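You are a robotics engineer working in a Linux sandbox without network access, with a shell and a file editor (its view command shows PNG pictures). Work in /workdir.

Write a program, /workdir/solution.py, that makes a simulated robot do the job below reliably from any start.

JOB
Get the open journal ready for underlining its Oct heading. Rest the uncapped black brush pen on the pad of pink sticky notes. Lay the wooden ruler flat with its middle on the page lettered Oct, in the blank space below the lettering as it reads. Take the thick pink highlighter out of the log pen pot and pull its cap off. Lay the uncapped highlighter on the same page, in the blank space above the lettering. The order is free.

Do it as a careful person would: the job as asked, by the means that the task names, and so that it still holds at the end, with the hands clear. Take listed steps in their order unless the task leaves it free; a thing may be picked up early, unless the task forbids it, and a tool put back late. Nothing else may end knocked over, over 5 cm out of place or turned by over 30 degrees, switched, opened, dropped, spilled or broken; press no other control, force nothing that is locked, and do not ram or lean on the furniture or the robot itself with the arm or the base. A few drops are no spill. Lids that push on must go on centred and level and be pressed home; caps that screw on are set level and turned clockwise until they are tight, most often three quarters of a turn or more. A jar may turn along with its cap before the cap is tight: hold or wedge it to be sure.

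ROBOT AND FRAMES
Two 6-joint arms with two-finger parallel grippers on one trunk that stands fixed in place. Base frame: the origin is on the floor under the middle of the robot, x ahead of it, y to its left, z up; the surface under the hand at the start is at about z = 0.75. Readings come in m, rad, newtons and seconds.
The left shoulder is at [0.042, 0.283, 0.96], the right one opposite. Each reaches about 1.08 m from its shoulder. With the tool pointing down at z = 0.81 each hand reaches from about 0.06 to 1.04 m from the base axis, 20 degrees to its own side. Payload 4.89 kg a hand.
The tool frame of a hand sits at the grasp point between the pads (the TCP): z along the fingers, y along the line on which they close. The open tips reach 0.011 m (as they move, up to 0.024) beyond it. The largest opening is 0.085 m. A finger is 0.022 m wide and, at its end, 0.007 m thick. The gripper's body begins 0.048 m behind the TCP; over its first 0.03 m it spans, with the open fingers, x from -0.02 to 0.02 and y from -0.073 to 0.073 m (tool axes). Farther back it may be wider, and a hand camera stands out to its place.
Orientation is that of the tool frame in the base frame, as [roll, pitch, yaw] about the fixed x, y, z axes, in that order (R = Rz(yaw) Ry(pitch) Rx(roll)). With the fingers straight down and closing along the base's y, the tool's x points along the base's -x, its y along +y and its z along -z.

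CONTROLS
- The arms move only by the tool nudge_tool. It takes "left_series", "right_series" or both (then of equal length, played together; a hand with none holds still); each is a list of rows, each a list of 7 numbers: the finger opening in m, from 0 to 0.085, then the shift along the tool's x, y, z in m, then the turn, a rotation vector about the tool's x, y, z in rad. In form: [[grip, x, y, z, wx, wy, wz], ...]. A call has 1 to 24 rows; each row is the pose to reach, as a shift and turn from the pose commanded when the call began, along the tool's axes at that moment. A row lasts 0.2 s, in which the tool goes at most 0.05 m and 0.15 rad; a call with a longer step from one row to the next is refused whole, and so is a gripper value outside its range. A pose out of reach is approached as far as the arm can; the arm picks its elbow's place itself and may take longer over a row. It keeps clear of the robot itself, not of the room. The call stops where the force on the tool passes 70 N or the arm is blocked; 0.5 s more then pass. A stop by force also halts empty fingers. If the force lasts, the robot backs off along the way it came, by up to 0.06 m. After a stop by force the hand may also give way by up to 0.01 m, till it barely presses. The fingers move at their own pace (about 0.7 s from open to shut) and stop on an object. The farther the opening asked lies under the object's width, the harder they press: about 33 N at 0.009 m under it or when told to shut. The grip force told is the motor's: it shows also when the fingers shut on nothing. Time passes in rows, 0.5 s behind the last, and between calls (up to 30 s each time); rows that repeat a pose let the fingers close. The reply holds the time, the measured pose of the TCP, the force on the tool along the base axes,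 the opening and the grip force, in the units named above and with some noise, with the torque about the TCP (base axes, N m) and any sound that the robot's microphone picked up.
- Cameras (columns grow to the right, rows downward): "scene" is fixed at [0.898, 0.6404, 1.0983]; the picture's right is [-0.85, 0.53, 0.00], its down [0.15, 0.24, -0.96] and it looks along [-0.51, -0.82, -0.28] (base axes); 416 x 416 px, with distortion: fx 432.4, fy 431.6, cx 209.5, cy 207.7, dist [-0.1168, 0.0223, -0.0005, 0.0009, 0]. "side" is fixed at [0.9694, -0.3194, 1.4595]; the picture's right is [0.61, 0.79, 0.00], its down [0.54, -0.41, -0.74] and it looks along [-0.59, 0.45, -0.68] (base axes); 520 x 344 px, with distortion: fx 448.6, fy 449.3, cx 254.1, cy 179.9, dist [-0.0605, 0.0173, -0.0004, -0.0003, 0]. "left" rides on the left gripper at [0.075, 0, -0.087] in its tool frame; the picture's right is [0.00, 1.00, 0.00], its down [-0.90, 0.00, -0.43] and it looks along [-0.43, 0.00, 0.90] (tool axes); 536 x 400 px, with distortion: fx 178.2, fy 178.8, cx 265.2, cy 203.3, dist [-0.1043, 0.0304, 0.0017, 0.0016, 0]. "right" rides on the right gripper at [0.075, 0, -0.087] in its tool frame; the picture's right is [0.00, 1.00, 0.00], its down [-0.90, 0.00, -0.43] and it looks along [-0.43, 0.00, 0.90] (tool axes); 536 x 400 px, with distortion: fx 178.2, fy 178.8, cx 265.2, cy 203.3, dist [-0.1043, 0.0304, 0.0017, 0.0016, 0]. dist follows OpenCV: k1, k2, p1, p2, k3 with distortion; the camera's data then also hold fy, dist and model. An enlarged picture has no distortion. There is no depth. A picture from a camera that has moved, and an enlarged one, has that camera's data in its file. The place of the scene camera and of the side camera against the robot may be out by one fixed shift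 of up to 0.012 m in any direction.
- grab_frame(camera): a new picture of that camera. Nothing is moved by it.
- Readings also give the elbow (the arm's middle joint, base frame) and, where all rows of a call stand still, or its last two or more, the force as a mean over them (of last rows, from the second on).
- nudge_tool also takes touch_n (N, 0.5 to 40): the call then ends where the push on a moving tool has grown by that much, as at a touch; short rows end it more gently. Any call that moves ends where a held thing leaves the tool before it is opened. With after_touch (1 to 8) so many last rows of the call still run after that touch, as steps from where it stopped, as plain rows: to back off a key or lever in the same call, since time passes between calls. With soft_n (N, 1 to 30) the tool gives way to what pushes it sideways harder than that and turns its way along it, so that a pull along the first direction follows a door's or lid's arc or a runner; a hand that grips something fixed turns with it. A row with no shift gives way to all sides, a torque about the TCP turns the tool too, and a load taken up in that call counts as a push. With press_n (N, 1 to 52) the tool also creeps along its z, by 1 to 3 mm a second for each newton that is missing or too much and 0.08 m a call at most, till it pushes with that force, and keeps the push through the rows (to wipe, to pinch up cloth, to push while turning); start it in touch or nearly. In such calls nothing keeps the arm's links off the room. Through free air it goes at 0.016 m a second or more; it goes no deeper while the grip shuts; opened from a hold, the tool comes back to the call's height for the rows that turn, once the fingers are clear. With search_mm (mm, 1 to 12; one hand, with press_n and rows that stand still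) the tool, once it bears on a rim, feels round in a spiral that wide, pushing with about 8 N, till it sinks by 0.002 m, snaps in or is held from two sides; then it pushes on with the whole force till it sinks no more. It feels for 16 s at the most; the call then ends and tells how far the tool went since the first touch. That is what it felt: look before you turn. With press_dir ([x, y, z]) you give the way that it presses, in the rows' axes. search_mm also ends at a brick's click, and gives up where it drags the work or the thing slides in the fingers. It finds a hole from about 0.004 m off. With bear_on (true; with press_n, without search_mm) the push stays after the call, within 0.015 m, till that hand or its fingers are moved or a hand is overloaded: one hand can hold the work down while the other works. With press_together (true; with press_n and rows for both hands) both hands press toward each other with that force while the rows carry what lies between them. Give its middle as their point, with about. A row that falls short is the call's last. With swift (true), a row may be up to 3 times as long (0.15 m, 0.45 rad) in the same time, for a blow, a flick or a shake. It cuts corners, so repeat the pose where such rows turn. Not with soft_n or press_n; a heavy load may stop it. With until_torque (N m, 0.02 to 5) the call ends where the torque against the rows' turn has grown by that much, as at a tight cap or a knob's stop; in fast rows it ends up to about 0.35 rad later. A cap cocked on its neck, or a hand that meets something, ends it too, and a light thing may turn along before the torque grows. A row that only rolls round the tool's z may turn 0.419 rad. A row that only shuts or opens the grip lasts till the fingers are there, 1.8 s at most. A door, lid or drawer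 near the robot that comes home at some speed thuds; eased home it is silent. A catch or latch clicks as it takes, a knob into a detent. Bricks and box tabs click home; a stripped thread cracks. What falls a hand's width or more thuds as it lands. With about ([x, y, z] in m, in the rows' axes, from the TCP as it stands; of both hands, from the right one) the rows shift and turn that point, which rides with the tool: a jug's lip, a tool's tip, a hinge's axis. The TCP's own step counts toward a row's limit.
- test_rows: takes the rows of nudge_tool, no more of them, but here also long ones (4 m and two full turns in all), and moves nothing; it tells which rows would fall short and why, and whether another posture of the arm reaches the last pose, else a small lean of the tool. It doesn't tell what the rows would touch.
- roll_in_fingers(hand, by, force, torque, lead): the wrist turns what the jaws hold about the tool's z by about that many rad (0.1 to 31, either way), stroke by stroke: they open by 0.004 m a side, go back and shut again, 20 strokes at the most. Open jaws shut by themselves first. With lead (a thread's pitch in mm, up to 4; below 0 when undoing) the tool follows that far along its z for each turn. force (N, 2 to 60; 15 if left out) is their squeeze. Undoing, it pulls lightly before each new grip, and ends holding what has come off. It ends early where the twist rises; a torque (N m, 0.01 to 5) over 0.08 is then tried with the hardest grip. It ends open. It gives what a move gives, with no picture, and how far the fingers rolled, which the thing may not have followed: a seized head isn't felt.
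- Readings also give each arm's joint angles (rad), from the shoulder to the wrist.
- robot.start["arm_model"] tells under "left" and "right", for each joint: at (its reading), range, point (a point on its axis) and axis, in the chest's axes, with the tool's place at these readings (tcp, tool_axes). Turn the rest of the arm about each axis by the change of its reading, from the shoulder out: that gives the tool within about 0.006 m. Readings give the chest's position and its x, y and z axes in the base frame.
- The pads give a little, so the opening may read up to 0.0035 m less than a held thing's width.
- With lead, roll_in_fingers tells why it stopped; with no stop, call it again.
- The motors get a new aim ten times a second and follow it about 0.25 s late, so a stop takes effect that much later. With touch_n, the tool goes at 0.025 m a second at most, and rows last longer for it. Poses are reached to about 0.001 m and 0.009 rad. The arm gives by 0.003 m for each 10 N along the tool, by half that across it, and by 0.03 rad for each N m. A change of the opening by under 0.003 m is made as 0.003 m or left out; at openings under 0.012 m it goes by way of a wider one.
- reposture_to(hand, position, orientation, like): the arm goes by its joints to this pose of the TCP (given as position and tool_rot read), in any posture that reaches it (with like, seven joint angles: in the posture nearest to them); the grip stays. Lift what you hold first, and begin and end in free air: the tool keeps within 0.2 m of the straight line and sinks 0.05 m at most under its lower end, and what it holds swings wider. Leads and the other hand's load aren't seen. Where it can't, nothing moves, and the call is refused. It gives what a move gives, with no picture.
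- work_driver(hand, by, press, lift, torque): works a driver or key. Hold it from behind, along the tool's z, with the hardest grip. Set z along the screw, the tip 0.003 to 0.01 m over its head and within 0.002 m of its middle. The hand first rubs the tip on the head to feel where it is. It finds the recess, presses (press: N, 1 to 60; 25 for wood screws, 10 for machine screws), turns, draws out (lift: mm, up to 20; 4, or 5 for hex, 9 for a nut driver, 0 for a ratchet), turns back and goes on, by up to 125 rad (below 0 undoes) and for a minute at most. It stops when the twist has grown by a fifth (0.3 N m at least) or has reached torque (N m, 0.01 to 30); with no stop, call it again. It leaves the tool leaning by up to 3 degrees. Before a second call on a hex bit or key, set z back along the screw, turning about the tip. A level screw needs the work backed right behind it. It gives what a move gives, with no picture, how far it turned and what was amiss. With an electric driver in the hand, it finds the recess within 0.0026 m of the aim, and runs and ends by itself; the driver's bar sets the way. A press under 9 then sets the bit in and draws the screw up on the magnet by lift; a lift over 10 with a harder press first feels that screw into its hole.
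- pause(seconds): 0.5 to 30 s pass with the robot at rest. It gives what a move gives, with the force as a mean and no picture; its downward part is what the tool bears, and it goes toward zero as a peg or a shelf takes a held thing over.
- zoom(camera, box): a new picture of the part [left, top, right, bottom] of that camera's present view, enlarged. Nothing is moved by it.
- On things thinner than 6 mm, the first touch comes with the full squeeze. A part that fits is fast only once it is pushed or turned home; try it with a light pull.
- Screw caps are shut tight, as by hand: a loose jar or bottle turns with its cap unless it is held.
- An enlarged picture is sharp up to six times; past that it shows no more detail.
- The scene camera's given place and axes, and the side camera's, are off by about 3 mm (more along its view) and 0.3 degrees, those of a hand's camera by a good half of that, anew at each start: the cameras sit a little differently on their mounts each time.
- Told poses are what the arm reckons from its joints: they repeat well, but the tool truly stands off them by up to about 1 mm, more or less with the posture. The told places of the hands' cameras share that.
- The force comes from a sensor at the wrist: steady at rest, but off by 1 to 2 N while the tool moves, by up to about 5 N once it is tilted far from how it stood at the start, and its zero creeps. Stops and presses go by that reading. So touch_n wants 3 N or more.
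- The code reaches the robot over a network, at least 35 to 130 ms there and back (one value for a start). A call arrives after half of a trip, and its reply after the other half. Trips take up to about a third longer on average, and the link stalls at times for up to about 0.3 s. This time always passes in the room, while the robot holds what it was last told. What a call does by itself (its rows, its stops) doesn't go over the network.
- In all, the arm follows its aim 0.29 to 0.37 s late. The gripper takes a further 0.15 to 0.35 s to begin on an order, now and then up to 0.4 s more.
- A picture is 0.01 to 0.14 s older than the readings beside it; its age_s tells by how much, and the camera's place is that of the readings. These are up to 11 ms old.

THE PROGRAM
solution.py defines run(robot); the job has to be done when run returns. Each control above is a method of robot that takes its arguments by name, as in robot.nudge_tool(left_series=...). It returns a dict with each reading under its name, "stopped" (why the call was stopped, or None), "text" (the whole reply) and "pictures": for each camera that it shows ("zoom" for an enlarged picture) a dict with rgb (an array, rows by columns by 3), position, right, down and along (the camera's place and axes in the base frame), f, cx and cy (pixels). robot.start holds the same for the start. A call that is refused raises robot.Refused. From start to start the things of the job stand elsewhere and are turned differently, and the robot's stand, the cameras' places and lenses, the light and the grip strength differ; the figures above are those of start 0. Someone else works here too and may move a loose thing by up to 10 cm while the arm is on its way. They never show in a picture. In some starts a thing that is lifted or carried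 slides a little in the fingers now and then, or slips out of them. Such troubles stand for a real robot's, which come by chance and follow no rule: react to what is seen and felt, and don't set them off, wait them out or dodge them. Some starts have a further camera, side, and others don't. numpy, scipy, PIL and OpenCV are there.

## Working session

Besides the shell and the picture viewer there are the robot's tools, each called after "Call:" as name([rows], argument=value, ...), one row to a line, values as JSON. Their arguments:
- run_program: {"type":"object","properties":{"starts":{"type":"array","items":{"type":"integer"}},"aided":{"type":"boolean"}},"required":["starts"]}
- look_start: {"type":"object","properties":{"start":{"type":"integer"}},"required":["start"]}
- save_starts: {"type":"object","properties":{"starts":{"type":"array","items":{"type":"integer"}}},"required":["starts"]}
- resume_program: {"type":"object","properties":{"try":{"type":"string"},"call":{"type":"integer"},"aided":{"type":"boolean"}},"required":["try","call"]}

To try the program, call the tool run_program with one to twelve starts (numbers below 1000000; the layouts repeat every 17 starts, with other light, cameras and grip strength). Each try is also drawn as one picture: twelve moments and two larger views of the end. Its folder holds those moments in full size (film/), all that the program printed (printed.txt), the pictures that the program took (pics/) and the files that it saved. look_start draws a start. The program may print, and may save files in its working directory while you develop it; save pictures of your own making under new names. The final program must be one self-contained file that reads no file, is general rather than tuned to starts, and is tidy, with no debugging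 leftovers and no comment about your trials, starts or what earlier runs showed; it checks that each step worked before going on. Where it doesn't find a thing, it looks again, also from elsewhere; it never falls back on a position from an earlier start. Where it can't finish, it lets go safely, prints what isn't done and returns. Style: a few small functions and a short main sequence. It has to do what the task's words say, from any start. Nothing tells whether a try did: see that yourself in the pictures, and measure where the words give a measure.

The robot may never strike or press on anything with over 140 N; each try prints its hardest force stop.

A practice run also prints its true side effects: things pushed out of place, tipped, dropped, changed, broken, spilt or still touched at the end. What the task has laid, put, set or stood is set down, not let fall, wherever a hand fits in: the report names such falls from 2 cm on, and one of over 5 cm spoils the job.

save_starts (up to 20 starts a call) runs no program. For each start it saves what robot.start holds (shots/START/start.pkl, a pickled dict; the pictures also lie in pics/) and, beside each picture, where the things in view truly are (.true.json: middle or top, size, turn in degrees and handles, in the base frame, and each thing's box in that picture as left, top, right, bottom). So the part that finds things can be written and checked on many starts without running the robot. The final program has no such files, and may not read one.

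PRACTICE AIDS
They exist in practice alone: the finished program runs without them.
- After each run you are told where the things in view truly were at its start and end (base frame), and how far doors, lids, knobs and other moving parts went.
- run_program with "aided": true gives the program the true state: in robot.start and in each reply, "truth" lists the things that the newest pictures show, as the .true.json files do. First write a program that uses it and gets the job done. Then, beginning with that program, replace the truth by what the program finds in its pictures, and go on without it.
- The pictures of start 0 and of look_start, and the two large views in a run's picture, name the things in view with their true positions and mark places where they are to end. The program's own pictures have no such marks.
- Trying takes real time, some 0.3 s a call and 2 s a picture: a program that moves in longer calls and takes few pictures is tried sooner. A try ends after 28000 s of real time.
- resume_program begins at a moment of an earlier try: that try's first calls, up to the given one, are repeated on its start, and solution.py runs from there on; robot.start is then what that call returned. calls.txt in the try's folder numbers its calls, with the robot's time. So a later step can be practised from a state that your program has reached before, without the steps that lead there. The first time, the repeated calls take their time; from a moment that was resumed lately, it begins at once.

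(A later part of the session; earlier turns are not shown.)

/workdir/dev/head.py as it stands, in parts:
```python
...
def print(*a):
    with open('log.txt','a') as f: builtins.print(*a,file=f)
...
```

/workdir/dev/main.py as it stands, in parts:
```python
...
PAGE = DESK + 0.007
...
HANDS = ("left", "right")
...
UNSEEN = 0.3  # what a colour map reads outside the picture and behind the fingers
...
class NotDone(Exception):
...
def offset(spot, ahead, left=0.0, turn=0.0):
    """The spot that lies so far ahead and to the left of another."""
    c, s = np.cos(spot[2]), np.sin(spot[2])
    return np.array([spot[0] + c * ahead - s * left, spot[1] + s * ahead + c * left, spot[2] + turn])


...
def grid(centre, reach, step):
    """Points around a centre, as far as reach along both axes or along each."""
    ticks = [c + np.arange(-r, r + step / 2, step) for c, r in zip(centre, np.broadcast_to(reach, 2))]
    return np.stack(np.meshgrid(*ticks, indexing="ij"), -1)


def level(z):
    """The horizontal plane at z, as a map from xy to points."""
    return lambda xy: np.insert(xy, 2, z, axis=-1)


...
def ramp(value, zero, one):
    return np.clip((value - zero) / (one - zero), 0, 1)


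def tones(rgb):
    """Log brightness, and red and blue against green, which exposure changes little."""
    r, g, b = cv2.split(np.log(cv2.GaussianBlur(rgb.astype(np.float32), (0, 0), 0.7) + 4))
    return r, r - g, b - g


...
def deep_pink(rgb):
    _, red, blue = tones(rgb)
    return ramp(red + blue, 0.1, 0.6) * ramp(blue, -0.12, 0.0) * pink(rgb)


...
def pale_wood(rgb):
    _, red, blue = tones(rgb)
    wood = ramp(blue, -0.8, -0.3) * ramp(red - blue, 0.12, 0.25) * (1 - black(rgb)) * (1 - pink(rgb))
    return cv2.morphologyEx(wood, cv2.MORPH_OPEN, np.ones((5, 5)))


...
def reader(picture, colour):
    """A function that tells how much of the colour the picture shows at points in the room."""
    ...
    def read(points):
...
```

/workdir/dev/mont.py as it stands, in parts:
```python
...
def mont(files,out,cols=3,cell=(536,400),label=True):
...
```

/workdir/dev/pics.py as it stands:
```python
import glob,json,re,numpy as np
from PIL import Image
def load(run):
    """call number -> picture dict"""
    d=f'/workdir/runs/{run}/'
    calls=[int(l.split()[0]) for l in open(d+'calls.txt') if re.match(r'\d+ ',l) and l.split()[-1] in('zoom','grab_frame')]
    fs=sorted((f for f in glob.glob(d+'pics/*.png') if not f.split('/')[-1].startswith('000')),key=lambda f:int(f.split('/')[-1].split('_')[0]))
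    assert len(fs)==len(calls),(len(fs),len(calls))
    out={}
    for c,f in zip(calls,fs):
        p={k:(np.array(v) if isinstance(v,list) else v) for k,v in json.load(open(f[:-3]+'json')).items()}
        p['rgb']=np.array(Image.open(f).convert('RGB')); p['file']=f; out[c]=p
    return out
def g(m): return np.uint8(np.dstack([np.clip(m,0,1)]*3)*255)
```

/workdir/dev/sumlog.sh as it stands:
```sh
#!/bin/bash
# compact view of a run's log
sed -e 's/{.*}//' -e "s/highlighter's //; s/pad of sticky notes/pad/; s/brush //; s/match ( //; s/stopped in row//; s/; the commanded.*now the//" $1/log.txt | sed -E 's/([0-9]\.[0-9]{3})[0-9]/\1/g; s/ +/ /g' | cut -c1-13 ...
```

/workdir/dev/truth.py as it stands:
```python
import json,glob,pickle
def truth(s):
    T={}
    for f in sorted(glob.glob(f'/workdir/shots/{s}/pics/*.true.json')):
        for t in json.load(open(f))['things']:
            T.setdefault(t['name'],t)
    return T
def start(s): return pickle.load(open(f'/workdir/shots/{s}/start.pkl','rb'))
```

```bash
cd /workdir; for s in 1 2 4 5 9 10; do echo "--- $s"; dev/sumlog.sh runs/016_start$s | grep -E "STOP|TEXT|RAISED|free_spot|(pick|carry|set_down|draw|uncap).*False" | head -14; done; grep -m1 TEXT runs/016_start4/log.txt; grep -B3 passed runs/016_start9/moves.txt
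```

```text
--- 1
 90.6 #051 STOP 5 (left hand): the held thing left the tool [0.473, 0.209, 0.805] [0.421, -0.450, 1.070]
 90.6 #051 carry ( left ruler) -> False 
 149.2 #085 find_free_spot () -> [ 0.459 0.153 -1.570] 
--- 2
 115.6 #068 find_free_spot () -> [ 0.393 0.132 -1.570] 
--- 4
 154.1 #093 pick ( left ruler [0.554 0.024 0.015] 0.000) -> False 
 176.1 #108 pick ( left ruler [ 0.554 0.026 -0.002] 0.070) -> False 
 236.1 #142 TEXT ['left hand out of reach, approached as far as the arm can: row 7 (row 7: joint 3 at its end (1 is at the shoulde
 236.1 #142 lay_highlighter RAISED NotDone('an arm could not get to its place')
 254.0 #153 TEXT ['left hand out of reach, approached as far as the arm can: row 7 (row 7: joint 3 at its end (1 is at the shoulde
 254.0 #153 lay_highlighter RAISED NotDone('an arm could not get to its place')
 274.3 #167 pick ( left ruler [ 0.554 0.027 -0.003] 0.000) -> False 
 290.0 #176 pick ( left ruler [0.554 0.024 0.018] 0.000) -> False 
 315.9 #192 pick ( left ruler [0.554 0.024 0.017] 0.070) -> False 
 340.7 #207 pick ( left ruler [ 0.554 0.028 -0.004] -0.070) -> False 
 362.6 #222 pick ( left ruler [0.554 0.026 0.017] 0.000) -> False 
 378.0 #231 pick ( left ruler [0.554 0.025 0.018] 0.000) -> False 
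 403.8 #247 pick ( left ruler [ 0.554 0.028 -0.003] 0.070) -> False 
 429.9 #262 pick ( left ruler [0.554 0.026 0.005] -0.070) -> False 
--- 5
 124.9 #069 find_free_spot () -> [ 0.456 0.171 -1.570] 
--- 9
 85.4 #048 STOP 1 (left hand): the force on the tool passed its limit at 78 N (the readings [0.364, 0.310, 0.774] [0.420, -0.450, 
 118.3 #068 find_free_spot () -> [ 0.408 0.12 -1.570] 
--- 10
 145.7 #092 STOP 9 (left hand): the held thing left the tool [0.554, 0.067, 0.804] [0.420, -0.449, 1.069]
 145.7 #092 carry ( left ruler) -> False 
 205.2 #128 find_free_spot () -> [ 0.453 0.084 -1.570] 
 236.1 #142   TEXT ['left hand out of reach, approached as far as the arm can: row 7 (row 7: joint 3 at its end (1 is at the shoulder); short by 0.018 m and 0.0 rad)']
  81.8 #045 l 15 0.052 [0.3635, 0.3106, 0.7706] [-3.14, 0.007, -2.257] [0.6, 0.0, 1.9] [-0.03, -0.02, 0.0] 0.0524 0.0 ): the force on the tool changed
  83.1 #046 l 1 0.038 [0.3636, 0.3101, 0.7726] [3.142, 0.005, -2.256] [-0.7, -0.8, 6.7] [-0.06, 0.08, -0.01] 0.0384 0.0 
  84.1 #047 l 1 0.038 [0.3637, 0.3101, 0.7727] [3.142, 0.005, -2.256] [-0.9, 0.1, 4.3] [-0.03, 0.05, -0.01] 0.0384 0.4 
  85.4 #048 l 1 0.023 [0.3642, 0.3101, 0.7745] [-3.14, 0.005, -2.256] [1.4, 0.4, 1.9] [-0.07, 0.03, -0.03] 0.034 32.1 : the force on the tool passed i
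```

```bash
cd /workdir; dev/sumlog.sh runs/016_start4 | grep -v "journal\|find_space" | sed -n '22,52p'; dev/sumlog.sh runs/016_start4 | grep raised | head -3; echo; dev/sumlog.sh runs/016_start10 | grep "pen\|ruler" | head -40 | cut -c1-100
```

```text
 56.8 #033 pen [ 0.399 -0.334 1.562] 0.120) -> (0.656 [ 0.399 -0.335 -1.586]) 
 56.8 #033 rest_pen () -> True 
 68.2 #039 ruler [0.405 0.140 1.507] 0.120) -> (0.485 [0.405 0.140 1.509 ]) 
 78.1 #043 ruler [0.405 0.140 1.509 ] 0.030) -> (0.251 [0.408 0.133 1.505]) 
 87.0 #048 grip left 0.034 35.6 [0.407, 0.139, 0.773] [-0.6, 0.2, 4.1]
 87.0 #048 pick ( left ruler [0.405 0.140 1.509 ] 0.000) -> True 
 95.0 #052 carry ( left ruler) -> True 
 103.1 #056 set_down ( left 0.758) -> True 
 109.9 #061 ruler [0.540 0.054 1.558] 0.120) -> (0.275 [0.554 0.022 0.042]) 
 111.3 #063 ruler [0.554 0.022 0.042] 0.120) -> (0.281 [0.539 0.066 1.533]) 
 111.3 #063 ruler (0.560 0.200) (0.290 0.250)) -> (0.429 [0.404 0.139 1.508]) 
 111.3 #063 ruler (0.560 -0.200) (0.290 0.250)) -> (0.411 [0.404 0.146 1.503]) 
 111.3 #063 ruler (0.560 0.201) (0.290 0.250)) -> (0.223 [0.538 0.447 1.509]) 
 111.3 #063 ruler (0.560 -0.199) (0.290 0.250)) -> (0.203 [ 0.756 -0.367 0.271]) 
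 116.0 #065 ruler [0.404 0.139 1.508] 0.120) -> (0.178 [0.478 0.136 0.449 ]) 
 117.7 #067 ruler [0.478 0.136 0.449 ] 0.120) -> (0.396 [0.539 0.059 1.548]) 
 119.4 #069 ruler [0.404 0.146 1.503] 0.120) -> (0.173 [0.517 0.164 1.513]) 
 121.3 #071 ruler [0.517 0.164 1.513] 0.120) -> (0.220 [ 0.565 0.153 -1.189]) 
 124.4 #073 ruler [0.538 0.447 1.509] 0.120) -> (0.272 [ 0.548 0.563 -1.477]) 
 126.3 #075 ruler [ 0.548 0.563 -1.477] 0.120) -> (0.203 [ 0.501 0.530 -0.104]) 
 130.6 #077 ruler [ 0.756 -0.367 0.271] 0.120) -> (0.197 [ 0.709 -0.396 -0.168]) 
 132.1 #079 ruler [ 0.709 -0.396 -0.168] 0.120) -> (0.158 [ 0.708 -0.374 0.006]) 
 138.8 #085 ruler (0.560 0.201) (0.290 0.250)) -> (0.519 [0.538 0.054 1.553]) 
 138.8 #085 ruler (0.560 -0.197) (0.290 0.250)) -> (0.561 [0.54 0.065 1.554]) 
 138.8 #085 ruler (0.560 0.202) (0.290 0.250)) -> (0.532 [0.538 0.057 1.555 ]) 
 138.8 #085 ruler (0.560 -0.200) (0.290 0.250)) -> (0.603 [0.535 0.071 1.557]) 
 144.4 #087 ruler [0.535 0.071 1.557] 0.120) -> (0.287 [0.555 0.021 0.047]) 
 146.1 #089 ruler [0.555 0.021 0.047] 0.120) -> (0.266 [0.554 0.024 0.015]) 
 154.1 #093 ruler [0.554 0.024 0.015] 0.030) -> (0.265 [ 0.535 0.051 -1.541]) 
 154.1 #093 pick ( left ruler [0.554 0.024 0.015] 0.000) -> False 
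 160.6 #098 ruler [0.554 0.024 0.015] 0.120) -> (0.400 [0.539 0.062 1.540]) 
 233.1 #141 raised_pink (( ) (0.550 0) 0.420) -> [ 0.845 -0.368 0.839] 
 250.1 #152 raised_pink (( ) (0.550 0) 0.420) -> [ 0.845 -0.368 0.839] 
 799.4 #481 raised_pink (( ) (0.550 0) 0.420) -> [ 0.845 -0.368 0.839] 

 7.6 #008 pen (0.560 0.200) (0.290 0.250)) -> (0.302 [0.615 0.311 1.517]) 
 7.6 #008 pen (0.560 -0.200) (0.290 0.250)) -> (0.200 [ 0.295 -0.141 0.645]) 
 7.6 #008 pen (0.560 0.199) (0.290 0.250)) -> (0.490 [ 0.677 -0.064 -1.590]) 
 7.6 #008 pen (0.560 -0.200) (0.290 0.250)) -> (0.540 [ 0.678 -0.064 -1.590]) 
 10.3 #010 pen [ 0.678 -0.064 -1.590] 0.120) -> (0.704 [ 0.679 -0.062 -1.586]) 
 10.3 #010 ruler (0.560 0.200) (0.290 0.250)) -> (0.234 [ 0.433 0.157 -0.529]) 
 10.3 #010 ruler (0.560 -0.200) (0.290 0.250)) -> (0.237 [ 0.273 -0.365 -1.514]) 
 10.3 #010 ruler (0.560 0.199) (0.290 0.250)) -> (0.137 [0.576 0.215 0.579]) 
 10.3 #010 ruler (0.560 -0.200) (0.290 0.250)) -> (0.211 [ 0.690 -0.440 -0.084]) 
 16.5 #012 ruler [ 0.273 -0.365 -1.514] 0.120) -> (0.182 [ 0.272 -0.342 -1.551]) 
 17.9 #014 ruler [ 0.272 -0.342 -1.551] 0.120) -> (0.191 [ 0.271 -0.234 -1.556]) 
 21.5 #016 ruler [ 0.433 0.157 -0.529] 0.120) -> (0.328 [ 0.379 0.190 -0.531]) 
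 24.0 #018 ruler [ 0.379 0.190 -0.531] 0.120) -> (0.302 [ 0.431 0.160 -0.527]) 
 27.0 #020 ruler [ 0.690 -0.440 -0.084] 0.120) -> (0.186 [ 0.750 -0.508 -0.006]) 
 28.6 #022 ruler [ 0.750 -0.508 -0.006] 0.120) -> (0.204 [ 0.778 -0.547 0.014]) 
 35.5 #028 ruler (0.560 0.200) (0.290 0.250)) -> (0.233 [ 0.434 0.157 -0.529]) 
 35.5 #028 ruler (0.560 -0.199) (0.290 0.250)) -> (0.243 [ 0.273 -0.364 -1.525]) 
 35.5 #028 ruler (0.560 0.200) (0.290 0.250)) -> (0.133 [ 0.686 0.383 -0.110]) 
 35.5 #028 ruler (0.560 -0.202) (0.290 0.250)) -> (0.204 [ 0.756 -0.447 -0.056 ]) 
 41.1 #030 ruler [ 0.273 -0.364 -1.525] 0.120) -> (0.194 [ 0.272 -0.323 -1.555]) 
 42.5 #032 ruler [ 0.272 -0.323 -1.555] 0.120) -> (0.184 [ 0.272 -0.204 1.543]) 
 45.3 #034 ruler [ 0.434 0.157 -0.529] 0.120) -> (0.328 [ 0.379 0.190 -0.529]) 
 47.0 #036 ruler [ 0.379 0.190 -0.529] 0.120) -> (0.298 [ 0.431 0.160 -0.528]) 
 50.4 #038 ruler [ 0.756 -0.447 -0.056 ] 0.120) -> (0.177 [ 0.800 -0.428 0.017]) 
 52.7 #040 ruler [ 0.800 -0.428 0.017] 0.120) -> (0.161 [ 0.803 -0.427 0.005]) 
 59.0 #046 ruler (0.560 0.319) (0.290 0.250)) -> (0.388 [ 0.408 0.172 -0.528]) 
 59.0 #046 ruler (0.560 -0.079) (0.290 0.250)) -> (0.262 [ 0.418 0.167 -0.518]) 
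 59.0 #046 ruler (0.560 0.320) (0.290 0.250)) -> (0.172 [0.623 0.200 0.772]) 
 59.0 #046 ruler (0.560 -0.080) (0.290 0.250)) -> (0.132 [ 0.727 -0.158 -0.171]) 
 65.3 #048 ruler [ 0.408 0.172 -0.528] 0.120) -> (0.301 [ 0.430 0.161 -0.528]) 
 76.8 #052 pen [ 0.679 -0.062 1.555 ] 0.030) -> (0.639 [ 0.680 -0.060 -1.581]) 
 84.5 #057 pick ( right pen [ 0.679 -0.062 1.555 ] 0.000) -> True 
 89.1 #060 carry ( right pen) -> True 
 101.9 #069 pen [ 0.502 -0.140 1.556] 0.120) -> (0.669 [ 0.502 -0.142 -1.585]) 
 101.9 #069 rest_pen () -> True 
 113.8 #075 ruler [ 0.430 0.161 -0.528] 0.120) -> (0.328 [ 0.377 0.192 -0.528]) 
 115.4 #077 ruler [ 0.377 0.192 -0.528] 0.120) -> (0.298 [ 0.430 0.160 -0.527]) 
 115.4 #077 ruler (0.560 0.319) (0.290 0.250)) -> (0.388 [ 0.408 0.172 -0.528]) 
 115.4 #077 ruler (0.560 -0.079) (0.290 0.250)) -> (0.262 [ 0.418 0.167 -0.518]) 
 115.4 #077 ruler (0.560 0.320) (0.290 0.250)) -> (0.172 [0.623 0.200 0.772]) 
```

```bash
cd /workdir/dev; cat > t2.py <<'E'
from pics import *; from main import *; from mont import mont
A,B=load('016_start4'),load('016_start10')
ims=[]
for p in (A[61],B[16]): ims+=[p['rgb'],g(pale_wood(p['rgb'])),g(ramp(tones(p['rgb'])[2],-1,0))]
ims+=[A[85]['rgb'],g(deep_pink(A[85]['rgb'])),g(deep_pink(A[84]['rgb']))]
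mont(ims,'v.png',3,(480,356))
E
python3 t2.py
```

```text
(no output)
```

View /workdir/dev/v.png

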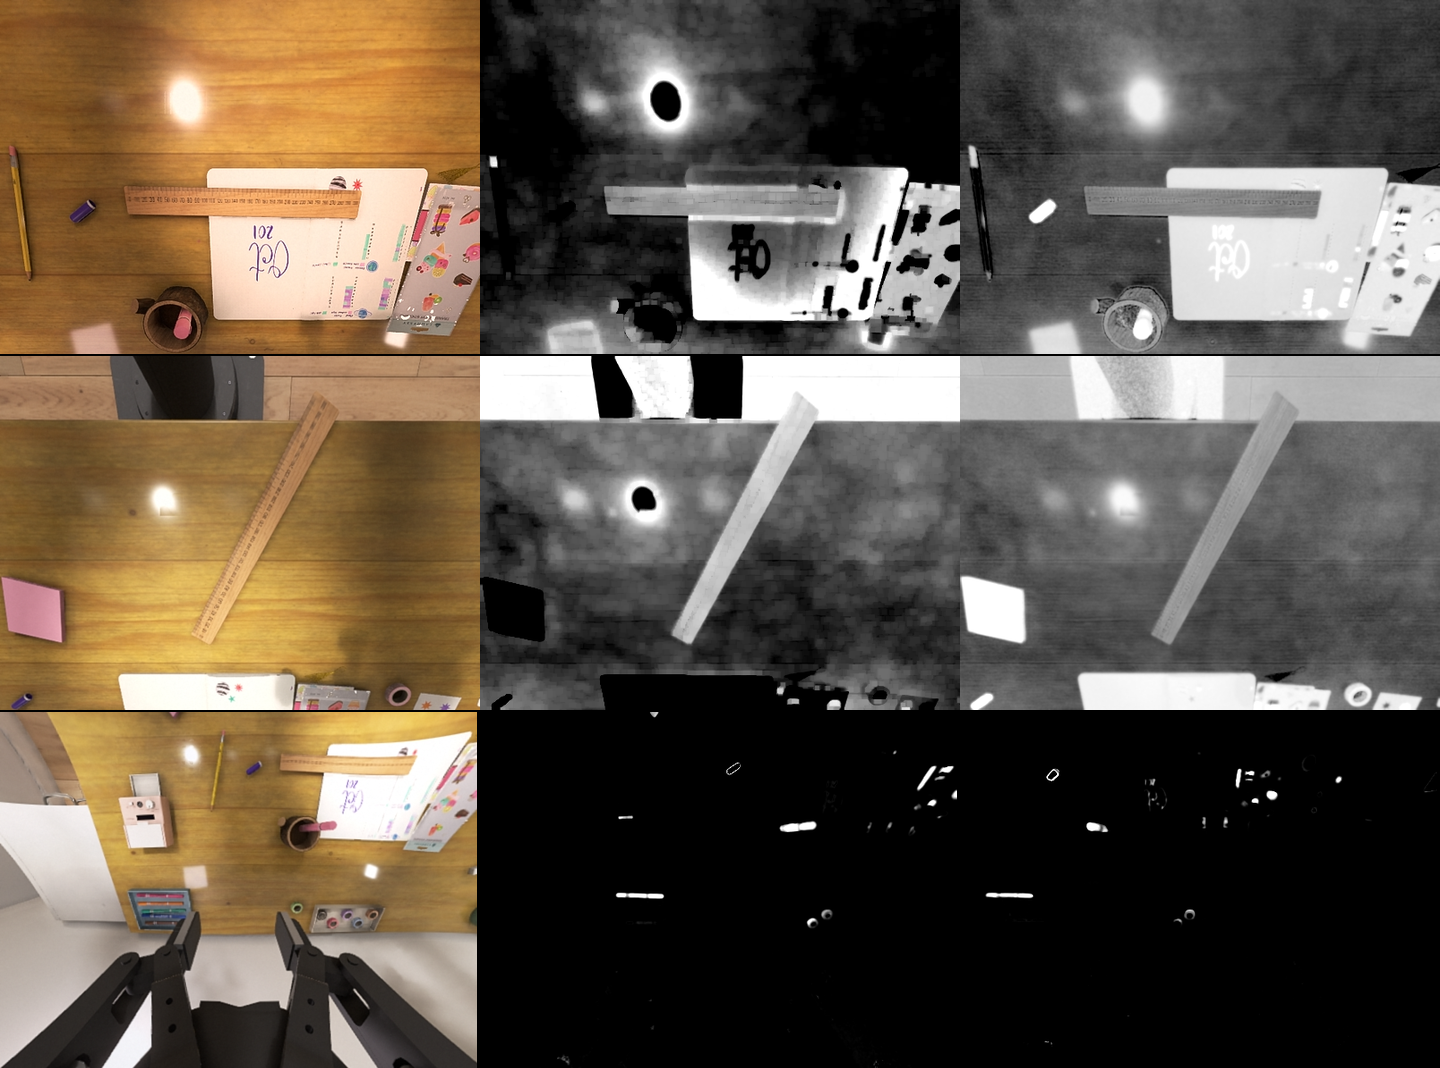

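```bash
cd /workdir/dev; cat > t4.py <<'E'
from truth import *; from main import *; from pics import load
import glob,re
np.set_printoptions(precision=2,suppress=True,linewidth=200)
def desk(rgb):
    r,red,blue=tones(rgb); m=(red-blue>0.6)&(r>4.2)&(r<5.5); return np.median(red[m]),np.median(blue[m]),m.mean()
rows=[]
for s in range(77):
    T=truth(s); d=start(s); c=np.array(T['october page foot space']['top']); R=T['ruler']
    for h in HANDS:
        p=d['pictures'][h]; rd=[reader(p,lambda im,i=i:tones(im)[i]) for i in range(3)]
        pts=level(c[2])(grid(c[:2],0.02,0.004)); v=[np.median(r(pts)) for r in rd]
        rp=np.array([np.r_[offset([*R['centre'][:2],np.radians(R['yaw'])],t)[:2],0.753] for t in np.linspace(-.14,.14,40)]); rb=rd[2](rp); rb=rb[rb!=UNSEEN]
        rows.append([*desk(p['rgb']),*v,*(np.percentile(rb,[10,50,90]) if len(rb)>10 else [np.nan]*3)])
a=np.array(rows); u=a[(a[:,3]<5.5)&(a[:,3]>4)]
print(len(u),'desk',np.percentile(a[:,:3],[0,50,100],axis=0).T)
for i in (0,1): 
    k=np.polyfit(u[:,i],u[:,4+i],1); print('page vs desk',k,'sd',u[:,4+i].std(),'resid',(u[:,4+i]-np.polyval(k,u[:,i])).std())
print('ruler-desk',np.nanpercentile(a[:,6:]-a[:,1:2],[0,5,50,95,100],axis=0).T)
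for d in sorted(glob.glob('../runs/01[146]*')):
    run=d.split('/')[-1]; P=load(run)
    m=re.search(r'#(\d+) +match \( journal \[.*-> \(([-\d.]+) \[(.*?)\]',open(d+'/log.txt').read()); p=P[int(m[1])]; c=np.array(m[3].split(),float)[:2]+[-.063,-.07]
    print(run,np.array(desk(p['rgb'])),np.array([np.median(reader(p,lambda im,i=i:tones(im)[i])(level(PAGE)(grid(c,0.02,0.004)))) for i in range(3)]),m[2])
E
python3 t4.py
```

```text
33 desk [[ 0.19  0.26  0.39]
 [-0.71 -0.62 -0.54]
 [ 0.34  0.47  0.56]]
page vs desk [ 0.82 -0.21] sd 0.028068503905299885 resid 0.015336196969350731
page vs desk [0.47 0.28] sd 0.021514910482012265 resid 0.015102103679753934
ruler-desk [[0.12 0.16 0.2  0.27 0.34]
 [0.15 0.18 0.24 0.35 0.39]
 [0.18 0.21 0.27 0.41 0.46]]
011_start0 [ 0.27 -0.65  0.58] [ 5.51  0.02 -0.04] 0.739
014_start1 [ 0.32 -0.66  0.63] [ 5.36  0.07 -0.07] 0.811
014_start11 [ 0.3  -0.71  0.63] [ 5.44  0.03 -0.06] 0.783
014_start2 [ 0.27 -0.68  0.61] [ 5.56  0.03 -0.06] 0.776
014_start3 [ 0.28 -0.66  0.62] [ 5.4   0.02 -0.04] 0.767
016_start1 [ 0.32 -0.66  0.64] [ 5.48  0.04 -0.05] 0.795
016_start10 [ 0.28 -0.65  0.6 ] [ 5.52  0.03 -0.04] 0.754
016_start2 [ 0.27 -0.68  0.61] [ 5.56  0.   -0.06] 0.775
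016_start4 [ 0.39 -0.71  0.65] [ 5.56  0.07 -0.11] 0.650
016_start5 [ 0.32 -0.7   0.63] [ 5.22  0.07 -0.06] 0.801
016_start9 [ 0.27 -0.58  0.61] [5.4  0.03 0.  ] 0.777
```

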